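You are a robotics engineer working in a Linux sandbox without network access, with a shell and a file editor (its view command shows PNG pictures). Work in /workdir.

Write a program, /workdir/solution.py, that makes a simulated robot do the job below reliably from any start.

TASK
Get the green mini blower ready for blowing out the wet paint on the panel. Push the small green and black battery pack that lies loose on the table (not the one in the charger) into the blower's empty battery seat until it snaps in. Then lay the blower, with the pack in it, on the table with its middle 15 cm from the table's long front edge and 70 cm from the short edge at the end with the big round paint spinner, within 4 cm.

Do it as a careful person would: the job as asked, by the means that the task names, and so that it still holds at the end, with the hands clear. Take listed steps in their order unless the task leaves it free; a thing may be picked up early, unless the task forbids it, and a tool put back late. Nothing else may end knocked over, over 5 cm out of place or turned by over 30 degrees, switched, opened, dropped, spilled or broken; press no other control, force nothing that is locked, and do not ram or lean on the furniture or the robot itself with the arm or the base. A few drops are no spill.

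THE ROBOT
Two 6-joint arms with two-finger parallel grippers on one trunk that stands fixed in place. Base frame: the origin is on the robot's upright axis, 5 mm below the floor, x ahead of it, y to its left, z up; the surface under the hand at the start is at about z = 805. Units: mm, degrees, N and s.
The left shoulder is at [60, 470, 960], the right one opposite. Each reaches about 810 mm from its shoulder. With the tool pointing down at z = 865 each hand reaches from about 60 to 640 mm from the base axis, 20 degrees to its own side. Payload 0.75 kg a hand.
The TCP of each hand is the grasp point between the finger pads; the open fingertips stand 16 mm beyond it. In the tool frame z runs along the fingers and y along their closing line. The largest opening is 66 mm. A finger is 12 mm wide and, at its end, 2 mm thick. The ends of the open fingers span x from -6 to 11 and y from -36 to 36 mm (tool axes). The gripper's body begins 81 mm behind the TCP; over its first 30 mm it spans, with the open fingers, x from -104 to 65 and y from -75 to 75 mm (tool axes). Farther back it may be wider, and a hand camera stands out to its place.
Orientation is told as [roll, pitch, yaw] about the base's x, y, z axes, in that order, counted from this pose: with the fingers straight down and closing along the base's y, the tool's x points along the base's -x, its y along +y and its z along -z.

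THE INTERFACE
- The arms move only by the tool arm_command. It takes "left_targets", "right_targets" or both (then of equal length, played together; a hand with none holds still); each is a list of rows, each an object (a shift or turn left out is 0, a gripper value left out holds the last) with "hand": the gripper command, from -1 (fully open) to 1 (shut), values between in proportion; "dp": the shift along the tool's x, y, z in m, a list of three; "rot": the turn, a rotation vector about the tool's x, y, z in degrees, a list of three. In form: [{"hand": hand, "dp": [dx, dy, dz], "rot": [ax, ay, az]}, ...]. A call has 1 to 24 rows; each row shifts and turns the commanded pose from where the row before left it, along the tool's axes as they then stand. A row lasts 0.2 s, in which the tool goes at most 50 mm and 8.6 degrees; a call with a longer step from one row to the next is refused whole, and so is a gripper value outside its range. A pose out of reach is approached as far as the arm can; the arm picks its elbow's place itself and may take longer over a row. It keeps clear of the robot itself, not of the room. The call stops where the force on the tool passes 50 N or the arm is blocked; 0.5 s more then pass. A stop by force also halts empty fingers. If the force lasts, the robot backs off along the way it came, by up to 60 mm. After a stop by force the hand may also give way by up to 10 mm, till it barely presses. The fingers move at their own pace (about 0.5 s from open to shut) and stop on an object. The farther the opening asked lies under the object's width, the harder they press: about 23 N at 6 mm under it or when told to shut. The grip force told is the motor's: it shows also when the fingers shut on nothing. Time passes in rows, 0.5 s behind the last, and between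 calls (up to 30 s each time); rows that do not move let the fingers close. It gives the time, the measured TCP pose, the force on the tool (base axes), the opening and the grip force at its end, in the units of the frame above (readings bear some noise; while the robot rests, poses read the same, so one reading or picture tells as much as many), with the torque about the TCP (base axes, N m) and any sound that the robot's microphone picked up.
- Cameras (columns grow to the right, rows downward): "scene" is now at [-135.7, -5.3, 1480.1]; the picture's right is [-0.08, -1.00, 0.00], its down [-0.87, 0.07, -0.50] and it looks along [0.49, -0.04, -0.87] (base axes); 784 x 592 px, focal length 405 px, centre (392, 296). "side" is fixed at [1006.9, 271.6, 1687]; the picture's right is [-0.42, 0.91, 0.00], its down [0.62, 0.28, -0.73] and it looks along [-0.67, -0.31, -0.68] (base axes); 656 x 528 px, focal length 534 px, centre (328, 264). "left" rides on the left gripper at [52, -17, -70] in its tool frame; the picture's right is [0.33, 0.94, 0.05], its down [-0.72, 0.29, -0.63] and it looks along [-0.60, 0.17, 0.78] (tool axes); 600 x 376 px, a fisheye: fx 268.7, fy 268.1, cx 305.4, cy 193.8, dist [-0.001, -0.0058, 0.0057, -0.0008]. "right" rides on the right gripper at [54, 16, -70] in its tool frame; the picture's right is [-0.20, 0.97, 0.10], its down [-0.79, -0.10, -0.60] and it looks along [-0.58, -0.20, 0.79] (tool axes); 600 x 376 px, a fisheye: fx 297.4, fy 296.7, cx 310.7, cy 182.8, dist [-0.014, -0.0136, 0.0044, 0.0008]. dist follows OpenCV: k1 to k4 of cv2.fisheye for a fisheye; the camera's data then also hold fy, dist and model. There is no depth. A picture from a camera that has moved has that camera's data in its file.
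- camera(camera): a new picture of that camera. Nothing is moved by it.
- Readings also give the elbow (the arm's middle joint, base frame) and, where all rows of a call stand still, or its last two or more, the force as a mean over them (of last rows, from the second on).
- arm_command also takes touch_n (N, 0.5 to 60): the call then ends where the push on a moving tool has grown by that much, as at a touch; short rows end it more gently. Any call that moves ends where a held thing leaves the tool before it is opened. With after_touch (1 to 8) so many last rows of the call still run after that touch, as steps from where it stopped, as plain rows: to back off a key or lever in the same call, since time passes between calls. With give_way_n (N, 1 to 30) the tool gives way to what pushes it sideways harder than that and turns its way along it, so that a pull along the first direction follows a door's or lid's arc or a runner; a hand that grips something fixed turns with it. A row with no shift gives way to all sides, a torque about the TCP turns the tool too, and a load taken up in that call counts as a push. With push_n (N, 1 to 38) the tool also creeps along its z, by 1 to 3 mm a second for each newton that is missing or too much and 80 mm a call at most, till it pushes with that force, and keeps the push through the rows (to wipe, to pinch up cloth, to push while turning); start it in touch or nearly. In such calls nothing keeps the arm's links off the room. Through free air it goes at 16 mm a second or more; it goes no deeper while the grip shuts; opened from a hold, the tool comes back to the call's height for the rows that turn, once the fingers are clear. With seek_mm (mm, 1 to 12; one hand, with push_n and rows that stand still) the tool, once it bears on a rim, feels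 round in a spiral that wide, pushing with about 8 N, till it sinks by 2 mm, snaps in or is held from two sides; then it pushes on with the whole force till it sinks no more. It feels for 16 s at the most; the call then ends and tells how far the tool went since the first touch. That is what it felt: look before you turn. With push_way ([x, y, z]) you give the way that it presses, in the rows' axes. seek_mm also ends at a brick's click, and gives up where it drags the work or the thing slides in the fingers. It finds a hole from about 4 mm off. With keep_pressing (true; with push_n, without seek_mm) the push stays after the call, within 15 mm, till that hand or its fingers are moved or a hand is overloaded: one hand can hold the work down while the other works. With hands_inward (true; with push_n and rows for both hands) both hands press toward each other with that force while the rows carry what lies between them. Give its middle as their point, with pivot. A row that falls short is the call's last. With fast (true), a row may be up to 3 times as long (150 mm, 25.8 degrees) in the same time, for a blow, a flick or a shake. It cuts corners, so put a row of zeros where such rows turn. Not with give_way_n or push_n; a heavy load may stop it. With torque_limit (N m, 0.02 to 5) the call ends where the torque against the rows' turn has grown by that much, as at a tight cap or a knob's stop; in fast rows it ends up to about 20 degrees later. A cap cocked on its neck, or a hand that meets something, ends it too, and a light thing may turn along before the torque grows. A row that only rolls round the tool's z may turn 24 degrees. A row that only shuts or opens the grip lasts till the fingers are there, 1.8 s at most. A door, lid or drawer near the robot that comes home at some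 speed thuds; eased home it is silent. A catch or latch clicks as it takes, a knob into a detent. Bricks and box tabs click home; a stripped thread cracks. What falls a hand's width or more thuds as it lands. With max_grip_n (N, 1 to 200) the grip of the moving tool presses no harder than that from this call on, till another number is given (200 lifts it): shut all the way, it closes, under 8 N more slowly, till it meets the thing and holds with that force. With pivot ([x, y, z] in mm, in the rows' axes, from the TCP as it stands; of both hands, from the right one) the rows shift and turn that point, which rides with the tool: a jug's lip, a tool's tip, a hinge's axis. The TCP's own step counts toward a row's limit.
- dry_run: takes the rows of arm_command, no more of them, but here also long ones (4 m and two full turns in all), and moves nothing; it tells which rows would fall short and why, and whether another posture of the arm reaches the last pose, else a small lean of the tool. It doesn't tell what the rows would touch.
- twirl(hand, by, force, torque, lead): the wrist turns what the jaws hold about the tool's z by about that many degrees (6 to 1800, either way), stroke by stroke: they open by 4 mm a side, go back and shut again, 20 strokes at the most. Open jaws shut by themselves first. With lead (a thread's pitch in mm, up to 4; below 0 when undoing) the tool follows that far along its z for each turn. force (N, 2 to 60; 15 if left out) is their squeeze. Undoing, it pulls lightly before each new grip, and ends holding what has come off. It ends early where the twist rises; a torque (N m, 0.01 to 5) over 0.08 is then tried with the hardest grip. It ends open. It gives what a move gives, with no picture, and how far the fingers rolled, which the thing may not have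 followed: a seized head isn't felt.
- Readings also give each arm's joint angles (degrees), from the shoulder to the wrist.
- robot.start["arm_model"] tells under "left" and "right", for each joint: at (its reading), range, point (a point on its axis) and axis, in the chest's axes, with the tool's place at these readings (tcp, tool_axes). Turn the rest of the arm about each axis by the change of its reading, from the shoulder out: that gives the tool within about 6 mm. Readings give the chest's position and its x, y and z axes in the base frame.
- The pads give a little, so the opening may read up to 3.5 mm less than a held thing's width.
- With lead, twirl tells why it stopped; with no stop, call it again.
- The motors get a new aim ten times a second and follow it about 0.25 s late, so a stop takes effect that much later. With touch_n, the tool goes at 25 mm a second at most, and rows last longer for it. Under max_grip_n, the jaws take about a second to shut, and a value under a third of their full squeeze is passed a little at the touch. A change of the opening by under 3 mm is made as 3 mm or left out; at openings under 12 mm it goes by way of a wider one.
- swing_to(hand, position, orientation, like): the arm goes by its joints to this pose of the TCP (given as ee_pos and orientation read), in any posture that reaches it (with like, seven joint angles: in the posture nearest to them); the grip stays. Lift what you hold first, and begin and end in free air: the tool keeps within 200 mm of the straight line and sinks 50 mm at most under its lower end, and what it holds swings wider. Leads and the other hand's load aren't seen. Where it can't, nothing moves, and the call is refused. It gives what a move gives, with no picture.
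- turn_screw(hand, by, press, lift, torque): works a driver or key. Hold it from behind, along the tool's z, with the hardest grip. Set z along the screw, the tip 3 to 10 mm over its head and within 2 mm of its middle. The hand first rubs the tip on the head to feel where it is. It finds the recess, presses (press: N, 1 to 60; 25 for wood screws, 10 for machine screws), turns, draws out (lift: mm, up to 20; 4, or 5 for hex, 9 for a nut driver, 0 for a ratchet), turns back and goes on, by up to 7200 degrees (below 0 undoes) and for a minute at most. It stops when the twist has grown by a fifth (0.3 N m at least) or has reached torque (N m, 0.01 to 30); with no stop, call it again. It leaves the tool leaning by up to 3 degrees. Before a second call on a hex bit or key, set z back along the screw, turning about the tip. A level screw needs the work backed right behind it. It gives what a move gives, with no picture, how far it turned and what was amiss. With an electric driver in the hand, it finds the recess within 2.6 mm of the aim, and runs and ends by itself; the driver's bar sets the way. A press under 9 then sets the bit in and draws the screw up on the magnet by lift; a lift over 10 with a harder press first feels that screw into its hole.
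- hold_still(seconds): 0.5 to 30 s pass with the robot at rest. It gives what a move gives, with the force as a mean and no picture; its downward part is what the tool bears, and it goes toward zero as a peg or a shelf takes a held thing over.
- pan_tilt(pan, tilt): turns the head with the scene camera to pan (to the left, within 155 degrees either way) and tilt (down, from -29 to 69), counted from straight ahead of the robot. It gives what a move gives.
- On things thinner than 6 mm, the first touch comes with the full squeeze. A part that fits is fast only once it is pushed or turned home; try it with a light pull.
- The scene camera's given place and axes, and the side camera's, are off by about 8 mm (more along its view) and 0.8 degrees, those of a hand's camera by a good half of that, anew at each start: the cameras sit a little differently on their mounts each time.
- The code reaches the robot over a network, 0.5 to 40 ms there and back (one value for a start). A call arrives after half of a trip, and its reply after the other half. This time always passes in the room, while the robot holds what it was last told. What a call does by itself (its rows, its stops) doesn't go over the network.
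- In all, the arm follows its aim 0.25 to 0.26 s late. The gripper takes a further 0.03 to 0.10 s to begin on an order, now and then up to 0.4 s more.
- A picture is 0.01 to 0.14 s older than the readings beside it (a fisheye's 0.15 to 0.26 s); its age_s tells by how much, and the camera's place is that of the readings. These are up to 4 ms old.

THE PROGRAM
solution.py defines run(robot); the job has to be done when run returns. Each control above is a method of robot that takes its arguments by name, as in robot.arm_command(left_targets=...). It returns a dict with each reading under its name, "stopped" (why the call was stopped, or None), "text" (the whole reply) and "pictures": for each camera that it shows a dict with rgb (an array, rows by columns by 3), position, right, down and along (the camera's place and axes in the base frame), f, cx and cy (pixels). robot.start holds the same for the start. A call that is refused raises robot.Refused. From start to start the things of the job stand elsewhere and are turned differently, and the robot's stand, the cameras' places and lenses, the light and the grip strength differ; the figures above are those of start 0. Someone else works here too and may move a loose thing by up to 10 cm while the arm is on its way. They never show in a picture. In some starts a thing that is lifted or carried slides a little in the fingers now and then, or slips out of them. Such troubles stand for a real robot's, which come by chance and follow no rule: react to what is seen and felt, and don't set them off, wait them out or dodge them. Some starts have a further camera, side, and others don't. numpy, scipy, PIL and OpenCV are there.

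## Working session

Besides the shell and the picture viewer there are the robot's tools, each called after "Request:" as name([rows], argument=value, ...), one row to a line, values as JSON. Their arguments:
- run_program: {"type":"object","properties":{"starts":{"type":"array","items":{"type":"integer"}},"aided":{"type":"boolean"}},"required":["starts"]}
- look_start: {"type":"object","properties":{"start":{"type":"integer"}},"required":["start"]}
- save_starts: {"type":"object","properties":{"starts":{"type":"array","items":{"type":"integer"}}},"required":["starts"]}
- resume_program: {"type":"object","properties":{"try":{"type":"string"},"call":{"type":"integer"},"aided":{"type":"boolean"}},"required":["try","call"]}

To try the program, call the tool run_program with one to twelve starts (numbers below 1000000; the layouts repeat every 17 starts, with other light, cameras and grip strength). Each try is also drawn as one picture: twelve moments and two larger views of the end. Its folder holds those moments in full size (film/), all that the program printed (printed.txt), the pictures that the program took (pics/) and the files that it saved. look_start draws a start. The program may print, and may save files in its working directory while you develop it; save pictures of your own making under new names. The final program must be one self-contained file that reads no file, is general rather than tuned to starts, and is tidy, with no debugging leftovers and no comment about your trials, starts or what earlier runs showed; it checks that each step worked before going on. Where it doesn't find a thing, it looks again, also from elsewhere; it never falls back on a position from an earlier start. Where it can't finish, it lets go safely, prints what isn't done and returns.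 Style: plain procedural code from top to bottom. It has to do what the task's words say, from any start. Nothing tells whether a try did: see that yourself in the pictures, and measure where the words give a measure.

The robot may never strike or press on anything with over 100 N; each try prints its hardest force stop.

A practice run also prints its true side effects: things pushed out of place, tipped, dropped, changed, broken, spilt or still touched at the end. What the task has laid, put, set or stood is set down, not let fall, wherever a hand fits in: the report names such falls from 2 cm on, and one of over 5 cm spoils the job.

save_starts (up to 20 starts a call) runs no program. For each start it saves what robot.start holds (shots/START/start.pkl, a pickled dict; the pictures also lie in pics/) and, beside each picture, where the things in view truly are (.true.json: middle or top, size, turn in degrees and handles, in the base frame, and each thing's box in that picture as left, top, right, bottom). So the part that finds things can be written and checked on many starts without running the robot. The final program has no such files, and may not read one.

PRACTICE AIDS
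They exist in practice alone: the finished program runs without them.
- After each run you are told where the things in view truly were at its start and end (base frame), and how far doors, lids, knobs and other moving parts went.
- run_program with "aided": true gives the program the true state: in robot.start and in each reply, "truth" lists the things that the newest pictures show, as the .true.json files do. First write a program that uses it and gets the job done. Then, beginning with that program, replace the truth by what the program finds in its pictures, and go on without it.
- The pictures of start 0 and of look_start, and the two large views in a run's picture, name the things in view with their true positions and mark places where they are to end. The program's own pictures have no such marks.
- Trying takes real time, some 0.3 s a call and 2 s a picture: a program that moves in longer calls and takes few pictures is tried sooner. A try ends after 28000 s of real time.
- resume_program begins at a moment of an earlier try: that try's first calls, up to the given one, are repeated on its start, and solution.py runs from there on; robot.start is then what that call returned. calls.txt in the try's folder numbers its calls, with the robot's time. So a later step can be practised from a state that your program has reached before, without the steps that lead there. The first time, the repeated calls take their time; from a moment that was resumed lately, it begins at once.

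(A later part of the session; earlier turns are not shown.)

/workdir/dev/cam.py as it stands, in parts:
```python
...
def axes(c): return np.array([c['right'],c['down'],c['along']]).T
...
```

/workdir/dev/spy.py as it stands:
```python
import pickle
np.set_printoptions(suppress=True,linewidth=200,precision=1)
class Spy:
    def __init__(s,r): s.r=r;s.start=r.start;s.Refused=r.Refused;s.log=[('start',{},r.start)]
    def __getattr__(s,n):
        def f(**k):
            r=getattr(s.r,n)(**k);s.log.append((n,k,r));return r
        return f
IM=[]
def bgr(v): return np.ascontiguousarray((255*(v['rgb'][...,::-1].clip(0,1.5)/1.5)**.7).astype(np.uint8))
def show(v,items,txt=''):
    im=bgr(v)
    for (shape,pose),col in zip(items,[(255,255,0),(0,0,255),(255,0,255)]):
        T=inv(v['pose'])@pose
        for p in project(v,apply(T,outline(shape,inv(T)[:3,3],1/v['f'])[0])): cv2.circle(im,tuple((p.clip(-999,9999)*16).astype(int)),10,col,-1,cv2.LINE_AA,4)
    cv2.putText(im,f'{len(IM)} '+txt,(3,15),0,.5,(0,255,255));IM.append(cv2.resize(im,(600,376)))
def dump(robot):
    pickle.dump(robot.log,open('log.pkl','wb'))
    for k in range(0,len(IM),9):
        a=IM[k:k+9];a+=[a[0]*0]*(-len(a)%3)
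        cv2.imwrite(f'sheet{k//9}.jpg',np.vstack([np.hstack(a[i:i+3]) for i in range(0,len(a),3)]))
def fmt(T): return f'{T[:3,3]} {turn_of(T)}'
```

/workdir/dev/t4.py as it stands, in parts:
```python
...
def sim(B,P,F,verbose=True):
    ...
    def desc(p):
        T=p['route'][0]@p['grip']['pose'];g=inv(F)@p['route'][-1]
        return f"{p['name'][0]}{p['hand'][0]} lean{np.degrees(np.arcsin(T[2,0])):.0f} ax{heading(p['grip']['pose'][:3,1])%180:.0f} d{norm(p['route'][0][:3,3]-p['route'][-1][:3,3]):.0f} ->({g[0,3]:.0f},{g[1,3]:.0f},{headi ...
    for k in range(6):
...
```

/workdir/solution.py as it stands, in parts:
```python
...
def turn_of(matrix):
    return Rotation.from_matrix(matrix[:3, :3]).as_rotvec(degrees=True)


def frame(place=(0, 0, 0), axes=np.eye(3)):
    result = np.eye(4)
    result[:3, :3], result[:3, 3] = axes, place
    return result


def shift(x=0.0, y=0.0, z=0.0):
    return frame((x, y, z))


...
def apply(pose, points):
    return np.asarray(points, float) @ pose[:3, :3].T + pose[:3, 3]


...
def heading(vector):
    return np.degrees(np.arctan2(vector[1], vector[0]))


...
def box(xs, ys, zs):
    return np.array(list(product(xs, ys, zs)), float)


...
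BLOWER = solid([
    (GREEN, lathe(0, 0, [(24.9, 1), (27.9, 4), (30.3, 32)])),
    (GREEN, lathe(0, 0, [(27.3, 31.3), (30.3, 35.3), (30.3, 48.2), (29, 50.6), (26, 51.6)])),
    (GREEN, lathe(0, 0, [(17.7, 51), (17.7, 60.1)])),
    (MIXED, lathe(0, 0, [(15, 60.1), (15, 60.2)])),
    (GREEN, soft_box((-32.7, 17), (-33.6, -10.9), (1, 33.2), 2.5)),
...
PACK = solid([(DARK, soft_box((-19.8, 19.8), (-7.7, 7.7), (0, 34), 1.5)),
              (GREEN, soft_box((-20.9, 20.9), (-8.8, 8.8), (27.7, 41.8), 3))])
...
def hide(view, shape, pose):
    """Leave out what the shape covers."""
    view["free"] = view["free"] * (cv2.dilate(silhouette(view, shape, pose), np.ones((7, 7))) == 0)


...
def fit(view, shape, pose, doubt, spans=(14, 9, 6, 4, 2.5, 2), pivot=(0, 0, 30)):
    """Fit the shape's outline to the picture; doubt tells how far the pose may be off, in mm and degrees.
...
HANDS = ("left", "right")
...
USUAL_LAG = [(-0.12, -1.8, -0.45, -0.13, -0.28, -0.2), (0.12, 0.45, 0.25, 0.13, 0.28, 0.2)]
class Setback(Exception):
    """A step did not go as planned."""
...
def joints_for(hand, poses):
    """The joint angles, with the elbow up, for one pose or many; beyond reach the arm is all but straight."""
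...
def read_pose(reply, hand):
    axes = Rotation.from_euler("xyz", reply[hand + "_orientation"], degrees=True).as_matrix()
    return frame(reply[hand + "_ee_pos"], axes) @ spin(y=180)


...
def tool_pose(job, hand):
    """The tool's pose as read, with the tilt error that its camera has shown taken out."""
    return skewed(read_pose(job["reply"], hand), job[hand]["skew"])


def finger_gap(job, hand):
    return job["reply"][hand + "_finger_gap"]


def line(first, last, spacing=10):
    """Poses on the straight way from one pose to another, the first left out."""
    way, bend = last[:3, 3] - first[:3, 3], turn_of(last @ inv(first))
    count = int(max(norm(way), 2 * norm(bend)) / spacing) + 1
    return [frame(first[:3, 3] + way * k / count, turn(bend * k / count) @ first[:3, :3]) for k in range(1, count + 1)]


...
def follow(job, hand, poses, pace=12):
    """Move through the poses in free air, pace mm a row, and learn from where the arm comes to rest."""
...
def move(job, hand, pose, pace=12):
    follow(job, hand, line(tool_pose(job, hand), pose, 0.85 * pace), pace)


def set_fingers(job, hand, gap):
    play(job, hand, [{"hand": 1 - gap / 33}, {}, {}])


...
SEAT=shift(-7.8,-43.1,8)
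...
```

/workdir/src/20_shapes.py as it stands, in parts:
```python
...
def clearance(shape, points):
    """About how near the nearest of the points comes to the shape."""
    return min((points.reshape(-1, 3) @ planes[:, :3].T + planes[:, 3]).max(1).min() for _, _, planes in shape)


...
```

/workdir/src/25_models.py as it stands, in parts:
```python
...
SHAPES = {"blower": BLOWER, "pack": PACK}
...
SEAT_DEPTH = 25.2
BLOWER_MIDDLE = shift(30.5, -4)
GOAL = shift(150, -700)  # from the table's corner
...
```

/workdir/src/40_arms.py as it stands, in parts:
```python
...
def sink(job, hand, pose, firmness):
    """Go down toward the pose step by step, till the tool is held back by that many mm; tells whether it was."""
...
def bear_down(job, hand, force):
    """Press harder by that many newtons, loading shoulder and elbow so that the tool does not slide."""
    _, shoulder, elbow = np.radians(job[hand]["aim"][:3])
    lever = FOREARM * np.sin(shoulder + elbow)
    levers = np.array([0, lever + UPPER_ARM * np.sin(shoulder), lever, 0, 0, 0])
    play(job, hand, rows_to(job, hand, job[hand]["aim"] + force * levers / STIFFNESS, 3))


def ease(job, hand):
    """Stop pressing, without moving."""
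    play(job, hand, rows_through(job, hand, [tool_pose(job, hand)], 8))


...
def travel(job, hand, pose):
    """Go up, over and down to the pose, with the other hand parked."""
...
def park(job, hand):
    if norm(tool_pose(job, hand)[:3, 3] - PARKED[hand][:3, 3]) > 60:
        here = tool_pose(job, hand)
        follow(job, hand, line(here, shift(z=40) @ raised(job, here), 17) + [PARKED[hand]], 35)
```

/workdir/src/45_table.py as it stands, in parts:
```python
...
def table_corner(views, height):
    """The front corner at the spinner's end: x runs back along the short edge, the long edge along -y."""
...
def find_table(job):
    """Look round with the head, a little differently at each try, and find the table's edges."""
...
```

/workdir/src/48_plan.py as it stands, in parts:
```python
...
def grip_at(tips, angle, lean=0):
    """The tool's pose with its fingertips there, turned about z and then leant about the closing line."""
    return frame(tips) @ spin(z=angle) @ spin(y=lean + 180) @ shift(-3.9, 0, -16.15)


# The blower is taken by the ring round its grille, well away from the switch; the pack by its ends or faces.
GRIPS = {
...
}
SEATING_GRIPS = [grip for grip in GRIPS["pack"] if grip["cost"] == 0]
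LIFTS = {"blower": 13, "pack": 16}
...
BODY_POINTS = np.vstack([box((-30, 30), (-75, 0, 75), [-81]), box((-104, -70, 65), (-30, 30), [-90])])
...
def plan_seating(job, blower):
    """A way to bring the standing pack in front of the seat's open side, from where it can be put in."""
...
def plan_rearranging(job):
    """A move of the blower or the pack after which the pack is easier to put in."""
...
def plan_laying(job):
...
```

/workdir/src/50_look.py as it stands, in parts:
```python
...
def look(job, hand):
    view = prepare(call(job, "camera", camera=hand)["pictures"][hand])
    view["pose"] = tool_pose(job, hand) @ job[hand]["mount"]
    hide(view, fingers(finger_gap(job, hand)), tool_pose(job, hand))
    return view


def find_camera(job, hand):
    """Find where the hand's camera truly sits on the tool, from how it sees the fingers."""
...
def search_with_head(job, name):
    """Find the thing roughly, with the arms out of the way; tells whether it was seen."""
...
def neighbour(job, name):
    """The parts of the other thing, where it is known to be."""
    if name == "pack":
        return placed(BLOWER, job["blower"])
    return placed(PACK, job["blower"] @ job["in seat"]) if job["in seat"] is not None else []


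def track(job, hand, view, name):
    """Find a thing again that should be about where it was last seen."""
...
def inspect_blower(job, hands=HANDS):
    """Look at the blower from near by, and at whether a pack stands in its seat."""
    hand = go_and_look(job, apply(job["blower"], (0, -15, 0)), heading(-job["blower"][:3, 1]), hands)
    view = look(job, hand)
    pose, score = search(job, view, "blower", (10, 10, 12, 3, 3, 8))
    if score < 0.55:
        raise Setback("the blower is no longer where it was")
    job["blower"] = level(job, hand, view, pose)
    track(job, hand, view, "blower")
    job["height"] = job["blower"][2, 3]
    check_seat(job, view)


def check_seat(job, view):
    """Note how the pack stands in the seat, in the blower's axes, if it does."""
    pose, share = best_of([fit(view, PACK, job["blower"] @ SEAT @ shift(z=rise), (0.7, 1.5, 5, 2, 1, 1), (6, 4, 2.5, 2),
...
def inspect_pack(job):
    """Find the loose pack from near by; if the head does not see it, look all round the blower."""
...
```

```bash
cd /workdir && python3 - <<'EOF'
s=open('src/48_plan.py').read()
a=s.index('# The blower is taken');b=s.index('SEATING_GRIPS =')
s=s[:a]+'''def grips_at(tips, angle, width, room, cost, leans=range(-40, 41, 10)):
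    """Grips on a part of the blower, either way round; the fingertips' lowest corner keeps its height."""
    return [dict(pose=shift(z=5 * np.sin(np.radians(abs(lean)))) @ grip_at(tips, angle + half, lean * sign),
                 width=width, opening=width + room, cost=cost + (lean / 22) ** 2)
            for (half, sign), lean in product([(0, 1), (180, -1)], leans)]


# The blower is taken away from its switch: by the grille's ring, the seat's end walls or the nozzle's root.
# The pack is taken by its ends or faces.
GRIPS = {
    "blower": (grips_at((0, 0, 52.3), 44, 35, 9, 0, range(-30, 11, 10)) + grips_at((0, 0, 52.3), 54, 35, 9, 0.3, (20, 30))
               + grips_at((-7.8, -43, 15), 90, 49, 14, 1) + grips_at((52, 19.9, 29), 0, 18, 16, 1.5)),
    "pack": [dict(pose=grip_at((0, 0, 21), angle, lean) @ shift(z=3), width=width, opening=width + 18,
                  cost=(width < 30) + int(lean != 0))
             for (angle, width), lean in product([(90, 40), (-90, 40), (0, 16), (180, 16)], np.arange(0, 360, 22.5))],
}
'''+s[b:]
open('src/48_plan.py','w').write(s)
EOF
cat > dev/t5.py <<'EOF'
exec(open('dev/lib.py').read())
def dense(gap):
    P=[]
    for z in np.arange(16.15,-24,-1):
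        t=(16.15-z)/40.15
        P.append(box(np.linspace(-1.1-13.7*t,8.9+8.3*t,9),np.linspace(3.6*t,1.6+16.8*t,3),[z]))
    P.append(box(np.linspace(-17,18,6),np.linspace(3,34,6),np.arange(-66,-24,4)))
    P=np.vstack(P)+[0,gap/2,0];return np.vstack([P,P*[1,-1,1]])
sw=BLOWER[10:11]
for nm,tips,a,w,rest in [('seat',(-7.8,-43,15),90,(49,63),BLOWER[:3]+BLOWER[8:20]),('noz',(52,19.9,29),0,(18,34),BLOWER[:9]+BLOWER[10:20])]:
    print(nm,' '.join('%4.1f/%4.1f/%3.0f'%(min(clearance(rest,apply(g,dense(x))) for x in w),clearance(sw,apply(g,dense(w[1]))),apply(g,BODY_POINTS)[:,2].min()) for lean in range(-40,41,10) for g in [shift(z=5*np.sin(np.radians(abs(lean))))@grip_at(tips,a,lean)]))
    print(nm,' '.join('%4.1f/%4.1f/%3.0f'%(min(clearance(rest,apply(g,dense(x))) for x in w),clearance(sw,apply(g,dense(w[1]))),apply(g,BODY_POINTS)[:,2].min()) for lean in range(-40,41,10) for g in [shift(z=5*np.sin(np.radians(abs(lean))))@grip_at(tips,a+180,-lean)]))
EOF
python3 dev/t5.py
cat > src/60_steps.py <<'EOF'
# ---------------------------------------------------------------- the steps of the job

def off_by(job, hand, pose):
    """How far the fingertips are from where that pose has them."""
    return norm(apply(tool_pose(job, hand), (0, 0, 16)) - apply(pose, (0, 0, 16)))


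def home_in(job, hand, name, pose, tolerance):
    """Bring the tool to a pose that is given in the thing's axes, looking at the thing after every move."""
    for _ in range(5):
        move(job, hand, job[name] @ pose, 10)
        track(job, hand, look(job, hand), name)
        if off_by(job, hand, job[name] @ pose) < tolerance:
            return
    if off_by(job, hand, job[name] @ pose) > 2 * tolerance:
        raise Setback(f"the {hand} hand does not come to rest at the {name}")


def take(job, plan):
    """Grip the thing; gives its pose in the tool's axes."""
    name, hand, grip = plan["name"], plan["hand"], plan["grip"]
    travel(job, hand, job[name] @ grip["pose"] @ shift(z=-85))
    track(job, hand, look(job, hand), name)
    home_in(job, hand, name, grip["pose"] @ shift(z=-34), 4)
    set_fingers(job, hand, grip["opening"])
    home_in(job, hand, name, grip["pose"] @ shift(z=-13), 2)
    home_in(job, hand, name, grip["pose"], 2.2)
    set_fingers(job, hand, 0)
    if abs(finger_gap(job, hand) - grip["width"]) > 5:
        raise Setback(f"the fingers missed the {name}")
    job["held"] = dict(name=name, hand=hand, pose=inv(tool_pose(job, hand)) @ job[name], opening=grip["opening"],
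                       low=tool_pose(job, hand)[2, 3])


def check_hold(job):
    """See how the held thing sits in the fingers now; gives the view."""
    held = job["held"]
    view, tool = look(job, held["hand"]), tool_pose(job, held["hand"])
    tips = apply(inv(held["pose"]), (3.9, 0, 10))
    beside = neighbour(job, "pack") if held["name"] == "pack" else []
    for drop in (0, 5, 10, 15):
        pose, share = fit(view, SHAPES[held["name"]], shift(z=-drop) @ tool @ held["pose"], (3, 3, 4, 4, 4, 2), pivot=tips, beside=beside)
        if share > 0.6:
            held["pose"] = inv(tool) @ pose
            return view
    raise Setback(f"the {held['name']} has shifted in the fingers")


def carry(job, plan):
    """Take the thing, lift it a little and bring it over the end of its route."""
    take(job, plan)
    hand, route = plan["hand"], plan["route"]
    if norm(job[plan["name"]][:3, 3] - route[0][:3, 3]) > 25:
        raise Setback(f"the {plan['name']} has been moved")
    route = frame(job[plan["name"]][:3, 3] - route[0][:3, 3]) @ route
    for stage in [route[1:2], *np.array_split(route[2:-1], (len(route) + 1) // 4)]:
        tools = [tool_pose(job, hand), *(stage @ inv(job["held"]["pose"]))]
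        follow(job, hand, [pose for a, b in zip(tools, tools[1:]) for pose in line(a, b, 9)], 11)
        check_hold(job)
    return route[-1]


def let_go(job):
    hand, opening = job["held"]["hand"], job["held"]["opening"]
    ease(job, hand)
    job["held"] = None
    set_fingers(job, hand, opening)
    move(job, hand, tool_pose(job, hand) @ shift(z=-35), 8)


def relocate(job, plan):
    """Carry a thing to the planned place and set it down there."""
    if plan is None:
        raise Setback("no safe way is found to move the blower or the pack")
    goal = carry(job, plan)
    sink(job, plan["hand"], shift(z=-16) @ goal @ inv(job["held"]["pose"]), 4)
    let_go(job)
    set_fingers(job, plan["hand"], 66)


def put_pack_in(job, plan):
    """Bring the pack over the seat and lower it in, as far as the fingers allow."""
    hand = plan["hand"]
    carry(job, plan)
    move(job, hand, job["blower"] @ SEAT @ shift(0, -32, SEAT_DEPTH + 10) @ inv(job["held"]["pose"]), 8)
    check_hold(job)
    for out, above, tolerance in [(8, 10, 5), (0.3, 3.5, 1.2)]:
        for _ in range(6):
            over = SEAT @ shift(0, -out, SEAT_DEPTH + above)
            move(job, hand, job["blower"] @ over @ inv(job["held"]["pose"]), 6)
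            view = check_hold(job)
            hide(view, PACK, tool_pose(job, hand) @ job["held"]["pose"])
            track(job, hand, view, "blower")
            miss = (inv(job["blower"] @ over) @ tool_pose(job, hand) @ job["held"]["pose"])[:3, 3]
            if norm(miss[:2]) < tolerance:
                break
    tips = apply(inv(job["held"]["pose"]), (3.9, 0, 16.15))[2]
    rest = max(SEAT_DEPTH + 1 - tips, 0)
    for toward, above in [(0, SEAT_DEPTH - 3), (1, rest)]:
        if sink(job, hand, job["blower"] @ SEAT @ shift(0, toward, above) @ inv(job["held"]["pose"]), 9):
            break
    if (inv(job["blower"] @ SEAT) @ tool_pose(job, hand) @ job["held"]["pose"])[2, 3] > SEAT_DEPTH - 4:
        ease(job, hand)
        raise Setback("the pack caught on the seat's rim")
    job["in seat"] = inv(job["blower"]) @ tool_pose(job, hand) @ job["held"]["pose"]
    let_go(job)


def press_pack_home(job, hand):
    """Push on the pack's top with the shut fingertips until it snaps in."""
    angle = heading(-(inv(job["blower"]) @ tool_pose(job, hand))[:3, 0])
    on_top = SEAT @ grip_at((0, 0, 41.8), angle)
    rise = (inv(SEAT) @ job["in seat"])[2, 3]
    home_in(job, hand, "blower", shift(z=rise + 10) @ on_top, 1.8)
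    set_fingers(job, hand, 14)
    job["snapped"] = job["snapped"]
    sink(job, hand, job["blower"] @ on_top @ shift(z=2), 18)
    for _ in range(8):
        if job["snapped"] or job["reply"][hand + "_ft_force"][2] > 36:
            break
        bear_down(job, hand, 4)
    ease(job, hand)
    move(job, hand, tool_pose(job, hand) @ shift(z=-25), 8)
    set_fingers(job, hand, 66)
    view = look(job, hand)
    track(job, hand, view, "blower")
    check_seat(job, view)


def recover(job):
    """After a setback: set down what is held, open the hands and lift them clear."""
    held, job["held"] = job["held"], None
    if held and finger_gap(job, held["hand"]) > 8:
        sink(job, held["hand"], shift(z=-70) @ tool_pose(job, held["hand"]), 4)
        job["held"] = held
        let_go(job)
    for hand in HANDS:
        if tool_pose(job, hand)[2, 3] < job["height"] + 110:
            move(job, hand, tool_pose(job, hand) @ shift(z=-50), 8)
        set_fingers(job, hand, 66)


def miss_at_goal(job):
    job["table"] = table_corner(job["head views"], job["height"])
    return norm((job["blower"] @ BLOWER_MIDDLE - job["table"] @ GOAL)[:2, 3])


def next_step(job):
    """Look how things stand and do what is due; tells whether the job is done."""
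    for hand in HANDS:
        if "mount" not in job[hand]:
            find_camera(job, hand)
    if "table" not in job:
        for hand in HANDS:
            park(job, hand)
        find_table(job)
    if not search_with_head(job, "blower"):
        raise Setback("the blower is not to be seen")
    if job["snapped"]:
        if miss_at_goal(job) < 20:
            return True
        relocate(job, plan_laying(job))
        return False
    hand = inspect_blower(job)
    if job["in seat"] is not None:
        press_pack_home(job, hand)
        return False
    inspect_pack(job)
    plan = plan_seating(job, job["blower"])
    if plan:
        inspect_blower(job, [plan["hand"]])
        put_pack_in(job, plan)
        press_pack_home(job, plan["hand"])
    else:
        relocate(job, plan_rearranging(job))
    return False


def run(robot):
    job = {"robot": robot, "reply": robot.start, "height": 805.0, "snapped": False, "in seat": None, "held": None,
           "setbacks": []}
    for hand in HANDS:
        job[hand] = dict(lag=np.array(USUAL_LAG), way=np.full(6, 0.5), skew=np.eye(3),
                         aim=joints_for(hand, read_pose(robot.start, hand)))
    upset = False
    for _ in range(12):
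        try:
            if upset:
                recover(job)
            upset = False
            if next_step(job):
                print("The pack is snapped in and the blower lies on its place.")
                return
        except (Setback, robot.Refused) as trouble:
            print("Setback:", trouble)
            job["setbacks"].append(str(trouble))
            upset = True
    print("Not done.")
EOF
sed -i 's/^    check_seat(job, view)\n\n\ndef check_seat//' src/50_look.py
python3 - <<'EOF'
s=open('/workdir/src/50_look.py').read()
s=s.replace('''    check_seat(job, view)


def check_seat''','''    check_seat(job, view)
    return hand


def check_seat''')
open('/workdir/src/50_look.py','w').write(s)
EOF
cat > dev/dbg.py <<'EOF'

# ---- debugging wrappers
import sys,functools,time
LOG=open('trace.txt','w');J={}
def say(*a): print(len(J['robot'].log)-1,*a,file=LOG,flush=True)
def tr(n):
    for l in J['robot'].log[::-1]:
        if l[0]=='camera': return [(t['centre'],t['yaw'],t['tilt']) for t in l[2].get('truth',[]) if t['name']=={'blower':'mini blower','pack':'battery pack'}[n]] or ''
def hook(name,before=None,after=None):
    f=globals()[name]
    def g(*a,**k):
        if before: before(*a,**k)
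        try: r=f(*a,**k)
        except Setback as e:
            if not getattr(e,'seen',0):
                e.seen=1;say('!! SETBACK',name,e)
                if name in('track','check_hold'): show(J['view'],[(J['fit'][0],J['fit'][1])],'FAIL %s %.2f'%(name,J['fit'][2]))
            raise
        if after: after(r,*a,**k)
        return r
    globals()[name]=g
def _fit(r,view,shape,*a,**k): J['view']=view;J['fit']=(shape,*r);J.setdefault('shares',[]).append(round(r[1],2))
def sh(): return ' '.join('%.2f'%s for s in J.pop('shares',[]))
hook('fit',after=_fit)
hook('next_step',lambda job:(J.update(job=job),say('== step; snapped',job['snapped'])))
hook('find_camera',after=lambda r,job,h:say('camera',h,max(J.pop('shares'))))
hook('table_corner',after=lambda r,*a:say('table',fmt(r),'goal',(r@GOAL)[:3,3]))
def _search(r,job,view,name,doubt):
    say('search',name,'hand' if 'dist' in view else 'head','%.2f'%r[1],fmt(r[0]) if r[0] is not None else None,tr(name),'|',sh())
    if 'dist' in view or r[1]<.5: show(view,[(SHAPES[name],r[0])] if r[0] is not None else [],'search %s %.2f'%(name,r[1]))
hook('search',after=_search)
def _track(r,job,h,view,name):
    s=sh();say(' track',h,name,s,fmt(job[name]),'skew',turn_of(job[h]['skew'])[:2],tr(name))
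    if max(map(float,s.split()))<.75 or job['held']: show(view,[(SHAPES[name],job[name])]+([(PACK,tool_pose(job,h)@job['held']['pose'])] if job['held'] else []),'track '+s)
    if job['held']: say('   pack-seat',fmt(inv(job['blower']@SEAT)@tool_pose(job,h)@job['held']['pose']))
hook('track',after=_track)
hook('home_in',after=lambda r,job,h,name,pose,tol:say('  homed',fmt(inv(job[name]@pose)@tool_pose(job,h))))
def _take(job,p):
    T=p['route'][0]@p['grip']['pose'];J['grip']=p['grip']['pose']
    say('TAKE',p['name'],p['hand'],'width',p['grip']['width'],'lean %.0f'%np.degrees(np.arcsin(T[2,0])),'cost %.1f'%p['cost'],fmt(p['route'][0]),'->',fmt(p['route'][-1]))
hook('take',_take,lambda r,job,p:(say('  gap',finger_gap(job,p['hand']),job['reply'][p['hand']+'_grip_force']),show(J['view'],[(SHAPES[p['name']],job[p['name']])],'take')))
def _hold(r,job):
    H=job['held'];s=sh();D=inv(H['pose']);tips=(3.9,0,16.15)
    say(' hold',s,'slid',apply(D,tips)-apply(J['grip'],tips),turn_of(D@inv(J['grip'])),tr(H['name']))
    if max(map(float,s.split()))<.75: show(r,[(SHAPES[H['name']],tool_pose(job,H['hand'])@H['pose'])],'hold '+s)
hook('check_hold',after=_hold)
def _seat(r,job,view):
    s=sh();say('seat',s,fmt(inv(SEAT)@job['in seat']) if job['in seat'] is not None else None)
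    if job['in seat'] is not None or job['snapped']: show(view,[(BLOWER,job['blower']),(PACK,job['blower']@(SEAT if job['in seat'] is None else job['in seat']))],'seat '+s)
hook('check_seat',after=_seat)
hook('find_plus_sign',after=lambda r,job,view:say('plus',r,fmt(job['pack'])))
def _st(job,h):
    r=job['reply'];T=tool_pose(job,h)
    return f"tips-seat {apply(inv(job['blower']@SEAT)@T,(3.9,0,16.15))} z {T[2,3]:.1f} F {r[h+'_ft_force']}"
hook('sink',after=lambda r,job,h,pose,f:say(' sink',r,_st(job,h),'short %.1f'%(tool_pose(job,h)-pose)[2,3]))
hook('bear_down',after=lambda r,job,h,f:say(' bear',_st(job,h)))
hook('call',after=lambda r,*a,**k:r.get('heard') and say('   HEARD',r['heard']))
for n in('put_pack_in','press_pack_home','recover','let_go'): hook(n,lambda *a,n=n,**k:say(n))
hook('miss_at_goal',after=lambda r,job:say('miss',r))
_run=run
def run(robot):
    robot=J['robot']=Spy(robot)
    try: _run(robot)
    finally:
        try:
            robot.pan_tilt(pan=5,tilt=50);r=robot.camera(camera='scene');say('END',tr('blower'),tr('pack'),'cpu %.0f'%time.process_time())
        finally: dump(robot)
EOF
cat > mk.sh <<'EOF'
#!/bin/sh
cd /workdir
if [ "$1" = clean ]; then cat src/*.py > solution.py; else cat src/*.py dev/spy.py dev/dbg.py $1 > solution.py; fi
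cd /tmp && python3 -c "exec(open('/workdir/solution.py').read())"
EOF
chmod +x mk.sh; ./mk.sh; sed -i "s/ax{heading(p\['grip'\]\['pose'\]\[:3,1\])%180:.0f}/w{p['grip']['width']}/" dev/t4.py; python3 dev/t4.py
```

```text
seat 13.1/64.9/ 60 12.8/64.7/ 79 11.9/64.5/ 96  8.1/63.1/107  2.8/59.5/112 -1.9/48.7/102 -5.9/37.4/ 80 -8.8/27.3/ 55 -9.8/18.8/ 30
seat 13.1/64.9/ 30 12.8/64.7/ 55 12.6/64.5/ 80 10.8/64.4/102  6.4/62.7/112  1.7/54.7/107 -3.0/43.0/ 96 -6.6/32.5/ 79 -9.8/23.4/ 60
noz -4.5/-0.8/ 74 -4.3/ 2.7/ 93  0.8/ 7.6/110  2.6/12.9/121  5.3/19.8/126  9.4/26.4/116 10.4/26.7/ 94 10.8/27.0/ 69 11.3/27.4/ 44
noz -7.3/-3.2/ 44 -5.1/-0.7/ 69 -3.0/ 2.2/ 94  1.3/ 7.6/116  3.3/13.8/126  6.6/20.5/121 10.4/26.7/110 10.8/27.0/ 93 11.3/27.4/ 74
0 0.8 br lean-0 w35 d41 ->(105,-1005,30) c2.0 | SEAT pr lean-0 w40 d21 ->(140,-1081,30) c0.9 | br lean30 w49 d309 ->(119,-696,-0) c6.2
1 1.0 br lean-30 w49 d126 ->(105,-940,-30) c7.2 | SEAT pr lean-0 w40 d124 ->(57,-1008,-30) c2.2 | br lean-10 w49 d65 ->(80,-880,-30) c6.8 | bl lean30 w18 d180 ->(120,-704,15) c6.4
2 1.2 bl lean-0 w35 d15 ->(105,-810,-30) c3.9 | SEAT pr lean-0 w40 d250 ->(57,-878,-30) c2.9 | bl lean-0 w35 d123 ->(122,-688,-15) c0.9
3 1.1 pr lean-0 w40 d56 ->(100,-1135,-60) c0.7 | bl lean-0 w35 d63 ->(145,-810,180) c1.2 | bl lean20 w18 d136 ->(105,-940,-0) c7.8 | SEAT pr lean-0 w40 d112 ->(97,-1023,-0) c2.0 | bl lean20 w49 d229 ->(122,-712,30) c4.9
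4 1.3 br lean-0 w35 d115 ->(105,-1005,30) c2.9 | SEAT pr lean-0 w40 d34 ->(140,-1081,30) c1.5 | br lean30 w35 d287 ->(126,-719,45) c4.2
5 0.7 br lean-0 w18 d45 ->(105,-940,-30) c5.1 | SEAT pr lean-0 w40 d131 ->(57,-1008,-30) c1.5 | bl lean10 w49 d244 ->(120,-696,-0) c4.1
6 0.8 br lean10 w35 d114 ->(105,-1005,30) c3.4 | SEAT pr lean-0 w40 d29 ->(140,-1081,30) c1.6 | br lean30 w35 d294 ->(122,-712,30) c5.4
7 1.2 br lean-0 w35 d70 ->(105,-940,30) c3.2 | SEAT pr lean-0 w40 d95 ->(140,-1016,30) c2.0 | br lean30 w49 d244 ->(120,-696,-0) c5.0
8 1.0 bl lean10 w35 d71 ->(105,-875,30) c3.5 | SEAT pr lean-0 w40 d155 ->(140,-951,30) c2.1 | bl lean-10 w35 d164 ->(122,-712,30) c2.4
9 1.0 br lean-0 w35 d22 ->(145,-940,30) c3.3 | SEAT pr lean-0 w40 d82 ->(180,-1016,30) c1.9 | bl lean-30 w35 d212 ->(138,-728,75) c6.0
10 0.9 pr lean-0 w40 d183 ->(100,-1265,-30) c2.1 | STUCK
11 0.8 bl lean-20 w35 d70 ->(105,-940,0) c6.4 | SEAT pr lean-0 w40 d79 ->(97,-1023,0) c2.9 | bl lean-0 w35 d244 ->(120,-696,0) c2.3
12 2.5 br lean-0 w35 d67 ->(145,-1005,-30) c2.0 | SEAT pr lean-0 w40 d50 ->(97,-1073,-30) c0.7 | br lean10 w35 d141 ->(80,-880,-30) c6.2 | bl lean10 w35 d204 ->(126,-681,-30) c1.6
13 0.8 br lean-0 w35 d48 ->(105,-1005,0) c1.8 | SEAT pr lean-0 w40 d40 ->(97,-1088,0) c0.6 | br lean40 w49 d309 ->(119,-696,0) c6.9
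14 0.8 bl lean-10 w35 d74 ->(105,-810,-30) c4.1 | SEAT pr lean-0 w40 d253 ->(57,-878,-30) c2.3 | bl lean10 w35 d130 ->(126,-681,-30) c1.3
15 0.8 br lean20 w49 d59 ->(145,-940,30) c4.3 | SEAT pr lean-0 w40 d89 ->(180,-1016,30) c1.3 | br lean30 w49 d245 ->(120,-696,-0) c6.0
16 0.9 bl lean-0 w35 d105 ->(105,-940,-30) c4.6 | SEAT pr lean-0 w40 d131 ->(57,-1008,-30) c2.5 | bl lean10 w35 d260 ->(126,-681,-30) c2.1
```

```bash
cd /workdir && python3 - <<'EOF'
s=open('src/48_plan.py').read()
s=s.replace('''+ grips_at((-7.8, -43, 15), 90, 49, 14, 1) + grips_at((52, 19.9, 29), 0, 18, 16, 1.5)),''','''+ grips_at((-7.8, -44, 15), 90, 49, 14, 1, range(-40, 1, 10))
               + grips_at((54, 19.9, 29), 0, 18, 16, 1.5, range(0, 41, 10))),''')
open('src/48_plan.py','w').write(s)
EOF
./mk.sh
```

```text
(no output)
```

Request:
run_program(starts=[0,5], aided=true)

```text
start 0: the program ran to its end; ended at 313 s after 229 calls; force stops 0; side effects: none; picture: runs/011_start0/film.png
truly, at the start (base frame, mm): mini blower middle [357.0, -77.0, 835.0], turned 133.0 degrees; pouring table front top [369.0, -52.0, 805.0], turned -86.0 degrees; battery pack middle [403.0, -230.0, 826.0], turned -60.0 degrees; blower switch middle [344.0, -126.0, 859.0], turned to 8.0 degrees (shut 8.0, open -8.0); blower impeller middle [375.0, -102.0, 860.0], turned to -0.0 degrees (shut 0.0, open 360.0); crimson paint pot middle [627.0, -363.0, 829.0], turned -26.0 degrees; crimson paint lid middle [627.0, -363.0, 810.0], turned -26.0 degrees; white paint cup middle [621.0, -519.0, 855.0], turned -86.0 degrees; bottle cap middle [569.0, 365.0, 982.0], turned -114.0 degrees; thin white paint pot middle [724.0, -354.0, 830.0], turned 44.0 degrees; thin white paint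 lid middle [724.0, -354.0, 810.0], turned 44.0 degrees; pouring medium bottle middle [569.0, 365.0, 896.0], turned -114.0 degrees; mixing cup middle [744.0, -452.0, 847.0], turned -103.0 degrees; magenta paint pot middle [787.0, -335.0, 831.0], turned -152.0 degrees; magenta paint lid middle [787.0, -335.0, 810.0], turned -152.0 degrees; wet painted panel middle [740.0, 25.0, 822.0], turned -103.0 degrees
truly, at the end (base frame, mm): mini blower middle [371.0, 178.0, 835.0], turned 5.0 degrees; pouring table front top [369.0, -52.0, 805.0], turned -86.0 degrees; blower switch middle [341.0, 219.0, 859.0], turned to 8.0 degrees (shut 8.0, open -8.0); bottle cap middle [569.0, 365.0, 982.0], turned -114.0 degrees; blower impeller middle [341.0, 179.0, 860.0], turned to -0.0 degrees (shut 0.0, open 360.0)
truly, parts that move: blower switch turns from 8 (shut) to -8 (open) degrees: 8 at the start, 8 to 8 on the way, 8 at the end; blower impeller turns from 0 (shut) to 360 (open) degrees: -0 at the start, -0 to -0 on the way, -0 at the end; spinner speed dial turns from 0 (shut) to 180 (open) degrees: 0 at the start, 0 to 0 on the way, 0 at the end
Setback: the blower is no longer where it was
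The pack is snapped in and the blower lies on its place.

start 5: the program ran to its end; ended at 318 s after 235 calls; force stops 0; side effects: none; picture: runs/011_start5/film.png
truly, at the start (base frame, mm): mini blower middle [357.0, -25.0, 834.0], turned -134.0 degrees; pouring table front top [360.0, -6.0, 803.0], turned -86.0 degrees; battery pack middle [400.0, -180.0, 824.0], turned -58.0 degrees; blower switch middle [406.0, -36.0, 858.0], turned to 8.0 degrees (shut 8.0, open -8.0); blower impeller middle [381.0, -6.0, 859.0], turned to -0.0 degrees (shut 0.0, open 360.0); bottle cap middle [530.0, 416.0, 986.0], turned 140.0 degrees; washing-up liquid bottle middle [530.0, 416.0, 897.0], turned 140.0 degrees; crimson paint pot middle [615.0, -319.0, 827.0], turned -26.0 degrees; crimson paint lid middle [615.0, -319.0, 809.0], turned -26.0 degrees
truly, at the end (base frame, mm): mini blower middle [374.0, 214.0, 834.0], turned 63.0 degrees; pouring table front top [360.0, -6.0, 803.0], turned -86.0 degrees; bottle cap middle [530.0, 416.0, 986.0], turned 140.0 degrees; blower switch middle [323.0, 210.0, 858.0], turned to 8.0 degrees (shut 8.0, open -8.0)
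truly, parts that move: blower switch turns from 8 (shut) to -8 (open) degrees: 8 at the start, 8 to 8 on the way, 8 at the end; blower impeller turns from 0 (shut) to 360 (open) degrees: -0 at the start, -0 to -0 on the way, -0 at the end
Setback: the blower is no longer where it was
The pack is snapped in and the blower lies on its place.
```

```bash
cd /workdir && cut -c1-170 runs/011_start0/trace.txt | sed 's/  */ /g' | grep -v homed
```

```text
0 == step; snapped False
1 camera left 1.0
2 camera right 1.0
16 table [174.3 856.1 805. ] [0. 0. 4.2] goal [375.1 168.9 805. ]
19 search blower head 0.86 [ 373.9 -102.6 805. ] [ -0. 0. 132.9] [([357.0, -77.0, 835.0], 133.0, 0)] | 0.94 0.94 0.32 0.94 0.23 0.25
23 search blower hand 0.89 [ 378. -114.9 798.1] [ 1.1 1.6 129.7] [([357.0, -77.0, 835.0], 133.0, 0)] | 0.95 0.16 0.76 0.20 0.24 0.24
23 track right blower 0.95 [ 381.3 -112.9 798.7] [ 0. 0. 129.7] skew [ 0.8 -1.3] [([357.0, -77.0, 835.0], 133.0, 0)]
23 seat 0.00 0.16 0.14 0.17 None
28 search pack head 0.91 [ 407.4 -231.7 798.7] [ -0. 0. -53.5] | 1.00 1.00 1.00 0.93 1.00 0.57
31 search blower hand 0.86 [ 382.9 -107.3 804.2] [ 0.2 -0.2 130. ] [([357.0, -77.0, 835.0], 133.0, 0)] | 0.96 0.21 0.17 0.96 0.96 0.23
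31 search pack hand 0.97 [ 403.9 -237.1 804.5] [ 0.4 -0. -63.5] [([403.0, -230.0, 826.0], -60.0, 0)] | 1.00 1.00 1.00 1.00 1.00 1.00
31 plus True [ 403.3 -237.8 804.6] [ 0. -0. -63.5]
31 TAKE blower right width 35 lean -0 cost 2.1 [ 383. -107.8 803.8] [ 0. -0. 130.] -> [ 352.6 -138.5 798.7] [ 0. 0. 34.2]
34 track right blower 0.95 [ 377.7 -108.6 803.5] [ 0. 0. 130.6] skew [ 1.2 -1.6] [([357.0, -77.0, 835.0], 133.0, 0)]
36 !! SETBACK track the blower is no longer where it was
36 recover
39 == step; snapped False
44 search blower head 0.82 [ 353.7 -168. 798.7] [ -0. -0. 139.6] [([330.0, -143.0, 835.0], 139.0, 0)] | 0.02 0.06 0.03 0.08 0.90 0.90 0.31 0.27 0.19 0.90
47 search blower hand 0.89 [ 349.5 -163.7 802.2] [ 2.6 -1.9 137.9] [([330.0, -143.0, 835.0], 139.0, 0)] | 0.95 0.95 0.16 0.16 0.14 0.16
47 track right blower 0.95 [ 352.5 -168.2 801.4] [ 0. -0. 137.9] skew [-0.9 -3. ] [([330.0, -143.0, 835.0], 139.0, 0)]
47 seat 0.05 0.15 0.05 0.05 None
52 search pack head 0.70 [ 404.5 -230.9 801.4] [ -0. -0. -57.2] | 0.73 0.58 0.78 0.70 0.82 0.60
55 search blower hand 0.86 [ 358.7 -174.7 801.1] [ -2.4 0.9 136.3] [([330.0, -143.0, 835.0], 139.0, 0)] | 0.89 0.89 0.19 0.13 0.21 0.16
55 search pack hand 0.97 [ 404.1 -237.5 802.9] [ 0.2 -0.1 116.5] [([403.0, -230.0, 826.0], -60.0, 0)] | 1.00 1.00 1.00 1.00 1.00 0.10
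55 plus True [ 404.3 -237.9 803. ] [ 0. 0. -63.5]
55 TAKE blower right width 35 lean 0 cost 2.1 [ 355.1 -171.3 803.4] [ -0. 0. 136.3] -> [ 352.6 -138.5 801.4] [ 0. 0. 34.2]
58 track right blower 0.86 [ 352. -172.4 803.7] [ -0. 0. 136.9] skew [ 1.1 -1.8] [([330.0, -143.0, 835.0], 139.0, 0)]
60 track right blower 0.86 [ 352.8 -172.8 804.2] [ 0. 0. 136.6] skew [ 1.2 -1.8] [([330.0, -143.0, 835.0], 139.0, 0)]
63 track right blower 0.87 [ 353. -173. 804.] [ 0. 0. 136.7] skew [ 1.4 -1.9] [([330.0, -143.0, 835.0], 139.0, 0)]
65 track right blower 0.87 [ 353. -173. 804.1] [ 0. -0. 136.7] skew [ 1.3 -1.9] [([330.0, -143.0, 835.0], 139.0, 0)]
67 track right blower 0.87 [ 352.7 -173. 804. ] [ 0. -0. 136.7] skew [ 1.2 -1.9] [([330.0, -143.0, 835.0], 139.0, 0)]
69 track right blower 0.86 [ 353.2 -173.3 804.1] [ -0. 0. 136.7] skew [ 1.2 -1.9] [([330.0, -143.0, 835.0], 139.0, 0)]
71 track right blower 0.86 [ 352.7 -175.3 804.4] [ 0. -0. 136.6] skew [-0. -1.6] [([330.0, -145.0, 836.0], 139.0, 1)]
73 track right blower 0.85 [ 352.3 -178.2 804.6] [ 0. -0. 136.5] skew [-0.9 -1.4] [([330.0, -147.0, 837.0], 139.0, 2)]
75 track right blower 0.84 [ 352.7 -180.6 804.9] [ 0. -0. 136.1] skew [-2. -1.7] [([330.0, -149.0, 838.0], 139.0, 3)]
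77 track right blower 0.85 [ 351.6 -183.1 805.3] [ -0. -0. 136.3] skew [-2.8 -1.3] [([329.0, -151.0, 838.0], 139.0, 4)]
78 gap 35.0 23.0
80 hold 0.90 slid [-0.1 -0.3 1.8] [-1.7 -1.1 -0. ] [([329.0, -153.0, 844.0], 139.0, 1)]
82 hold 0.96 slid [-0.2 -0.2 1.8] [-1.8 -1.1 -0. ] [([346.0, -133.0, 851.0], 105.0, 4)]
84 hold 0.96 slid [-0.3 -0.2 1.8] [-1.9 -1.2 -0. ] [([361.0, -124.0, 851.0], 71.0, 4)]
86 hold 0.96 slid [-0.2 -0.3 1.9] [-1.8 -1.1 -0. ] [([374.0, -126.0, 849.0], 37.0, 4)]
93 sink True tips-seat [32.1 20.7 45. ] z 874.4 F [3.4, 3.8, 8.8] short 16.8
93 let_go
97 == step; snapped False
101 search blower head 0.86 [ 346.3 -141.3 801.4] [-0. 0. 37.9] [([372.0, -125.0, 835.0], 38.0, 0)] | 0.95 0.96 0.95 0.96 0.24 0.30
105 search blower hand 0.91 [ 341.4 -144.9 804.8] [-0.4 -0.9 34.9] [([372.0, -125.0, 835.0], 38.0, 0)] | 0.95 0.95 0.28 0.42 0.19 0.17
105 track left blower 0.95 [ 339.4 -144.7 804.3] [ 0. -0. 34.9] skew [0.1 0.9] [([372.0, -125.0, 835.0], 38.0, 0)]
105 seat 0.09 0.10 0.02 0.06 None
110 search pack head 0.92 [ 403.2 -229.9 804.3] [ -0. 0. -52.8] | 0.93 0.93 0.97 1.00 0.86 0.64
113 search blower hand 0.89 [ 349. -154.1 799.8] [-2.5 2.3 34.6] [([372.0, -125.0, 835.0], 38.0, 0)] | 0.92 0.93 0.16 0.92 0.23 0.13
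113 search pack hand 0.96 [ 406.2 -238.4 803.6] [ 0.2 -0.2 -63.4] [([403.0, -230.0, 826.0], -60.0, 0)] | 1.00 1.00 1.00 1.00 1.00 0.21
113 plus True [ 405.6 -238.6 803.6] [ 0. -0. -63.4]
116 search blower hand 0.87 [ 350.7 -151.4 804.7] [-1.8 -0.3 34.5] [([372.0, -125.0, 835.0], 38.0, 0)] | 0.94 0.94 0.12 0.11 0.10 0.14
116 track right blower 0.94 [ 348.6 -147.4 804.7] [-0. 0. 34.5] skew [ 1.7 -1.6] [([372.0, -125.0, 835.0], 38.0, 0)]
116 seat 1.00 1.00 1.00 1.00 [-0. 0.9 -0.6] [-0.3 -0. -0.1]
116 put_pack_in
116 TAKE pack right width 40 lean -0 cost 1.2 [ 405.6 -238.6 803.6] [ 0. -0. -63.4] -> [ 393.5 -219. 802.2] [-0. 0. 34.6]
119 track right pack 0.84 [ 403.2 -234.3 805. ] [ 0. 0. -63.3] skew [ 1.1 -2.4] [([403.0, -230.0, 826.0], -60.0, 0)]
121 track right pack 0.99 [ 403.7 -235.5 805.3] [ -0. 0. -63.1] skew [ 0.9 -2.8] [([403.0, -230.0, 826.0], -60.0, 0)]
123 track right pack 0.99 [ 403.6 -235.4 805.6] [ 0. 0. -63.] skew [ 0.7 -2.7] [([403.0, -230.0, 826.0], -60.0, 0)]
126 track right pack 1.00 [ 403.5 -235.7 805.4] [ 0. 0. -63.] skew [ 0.3 -3. ] [([403.0, -230.0, 826.0], -60.0, 0)]
128 track right pack 1.00 [ 403.9 -235.5 805.5] [ -0. 0. -63.] skew [ 0.3 -3. ] [([403.0, -230.0, 826.0], -60.0, 0)]
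130 track right pack 0.99 [ 403.7 -235.3 805.4] [ 0. -0. -63.] skew [ 0.3 -3. ] [([403.0, -230.0, 826.0], -60.0, 0)]
131 gap 41.0 22.9
133 hold 0.91 slid [-0.1 0.5 1. ] [-0.1 0.3 -0.2] [([402.0, -232.0, 839.0], -61.0, 1)]
135 hold 0.96 slid [-0.1 0.6 0.8] [-0.1 -0.5 -0.4] [([399.0, -225.0, 840.0], -24.0, 1)]
137 hold 0.81 slid [0.4 0.8 2.6] [-0.6 0.3 0.1] [([392.0, -215.0, 837.0], 13.0, 1)]
139 hold 0.75 slid [0.1 0.6 8.7] [-1.1 -0.1 -0.1] [([390.0, -209.0, 833.0], 38.0, 1)]
141 hold 0.97 slid [0.1 0.4 9.1] [-0.8 0.1 0.1] [([381.0, -208.0, 865.0], 37.0, 1)]
143 hold 0.94 slid [0.3 0.8 8.5] [-0.6 -0.4 -0. ] [([370.0, -187.0, 870.0], 37.0, 1)]
143 track right blower 0.86 [ 349.6 -145.9 804.1] [-0. -0. 34.4] skew [ 1.1 -2.4] [([372.0, -125.0, 835.0], 38.0, 0)]
143 pack-seat [-1.5 -9.3 37.7] [ 0.4 0.4 -0. ]
145 hold 0.88 slid [0.4 0.7 8.6] [-0.6 -0.1 0.2] [([366.0, -180.0, 861.0], 37.0, 1)]
145 track right blower 0.88 [ 349.2 -146.1 804.5] [-0. -0. 34.4] skew [ 1.3 -2.2] [([372.0, -125.0, 835.0], 38.0, 0)]
145 pack-seat [ 0.2 -1.6 28.9] [ 0.4 0.1 -0.2]
147 hold 0.96 slid [0.4 0.7 8.7] [-0.6 0.3 0.5] [([365.0, -179.0, 861.0], 37.0, 0)]
147 track right blower 0.91 [ 349.1 -146. 804.1] [ 0. 0. 34.4] skew [ 1.3 -2.2] [([372.0, -125.0, 835.0], 38.0, 0)]
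147 pack-seat [ 0.3 -0.1 28.2] [-0.1 -0.5 -0.3]
150 sink False tips-seat [ 0.6 0.1 48.8] z 877.0 F [-0.4, -0.5, 3.6] short -0.1
159 sink True tips-seat [ 4. 1.6 36.2] z 864.5 F [1.9, 1.2, 16.7] short 9.6
159 let_go
162 press_pack_home
164 track right blower 0.91 [ 350.9 -142.8 804.5] [ 0. -0. 35.7] skew [ 1.3 -2.2] [([373.0, -121.0, 835.0], 39.0, 0)]
166 track right blower 0.90 [ 350.8 -142.6 804.5] [-0. -0. 35.8] skew [ 1.3 -2.1] [([373.0, -121.0, 835.0], 39.0, 0)]
176 sink False tips-seat [ 3.9 0.3 49.6] z 878.2 F [4.0, 4.4, 20.6] short 9.8
177 bear tips-seat [ 3.7 0.2 49.6] z 878.2 F [-0.2, -1.7, 22.3]
178 HEARD snap
178 bear tips-seat [ 2.7 0.3 42.8] z 871.4 F [1.4, 0.4, 12.7]
182 track right blower 0.94 [ 351.9 -141.1 803.9] [ 0. 0. 37.2] skew [ 1.1 -2.4] [([374.0, -119.0, 835.0], 40.0, 0)]
182 seat 0.89 0.89 0.81 0.05 [-0. 1. 0.8] [ 0.7 -0.1 -0.4]
182 == step; snapped True
187 search blower head 0.80 [ 346.8 -136.1 804.7] [-0. 0. 40.9] [([374.0, -119.0, 835.0], 40.0, 0)] | 0.87 0.85 0.86 0.33 0.33 0.22
187 table [174.3 856.1 804.7] [0. 0. 4.2] goal [375.1 168.9 804.7]
187 miss 288.03476837633826
187 TAKE blower right width 49 lean 30 cost 6.1 [ 346.8 -136.1 804.7] [-0. 0. 40.9] -> [344.4 170.7 804.7] [0. 0. 4.2]
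190 track right blower 0.83 [ 351. -135.5 808.8] [ 0. 0. 38.7] skew [ 0.8 -3.1] [([374.0, -119.0, 835.0], 40.0, 0)]
192 track right blower 0.86 [ 351.1 -136. 808.6] [-0. 0. 38.6] skew [ 0.9 -3.3] [([374.0, -119.0, 835.0], 40.0, 0)]
195 track right blower 0.78 0.88 0.88 0.78 [ 351.1 -136.4 808.3] [ 0. -0. 38.3] skew [ 0.4 -3.3] [([374.0, -119.0, 835.0], 40.0, 0)]
197 track right blower 0.79 0.79 0.79 0.79 [ 351.1 -136.5 808.8] [-0. -0. 38.3] skew [ 0.8 -3.2] [([374.0, -119.0, 835.0], 40.0, 0)]
198 gap 49.3 23.1
200 hold 0.37 0.69 slid [-0.2 3.2 8.6] [3.3 0.2 0.4] [([377.0, -118.0, 835.0], 42.0, 0)]
202 hold 0.77 slid [-0.1 1.8 10.9] [ 4.7 -0.2 -0.1] [([374.0, -28.0, 843.0], 31.0, 2)]
204 hold 0.79 slid [-0.2 1.8 11. ] [ 4.8 0.2 -0. ] [([377.0, 38.0, 850.0], 22.0, 0)]
206 hold 0.82 slid [-0.2 1.8 11. ] [ 4.8 0.1 -0. ] [([374.0, 106.0, 848.0], 14.0, 0)]
208 hold 0.81 slid [-0.2 1.9 10.9] [ 5. 0.2 -0.1] [([373.0, 175.0, 852.0], 6.0, 1)]
218 sink True tips-seat [166.5 258. 12.7] z 840.4 F [8.8, 11.8, 8.4] short 8.2
218 let_go
222 == step; snapped True
227 search blower head 0.82 [339.7 179.5 804.7] [-0. 0. 5.2] [([371.0, 178.0, 835.0], 5.0, 0)] | 0.89 0.89 0.89 0.49 0.25 0.22
227 table [174.3 856.1 804.7] [0. 0. 4.2] goal [375.1 168.9 804.7]
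227 miss 10.447339583811857
229 END [([371.0, 178.0, 835.0], 5.0, 0)] cpu 28
```

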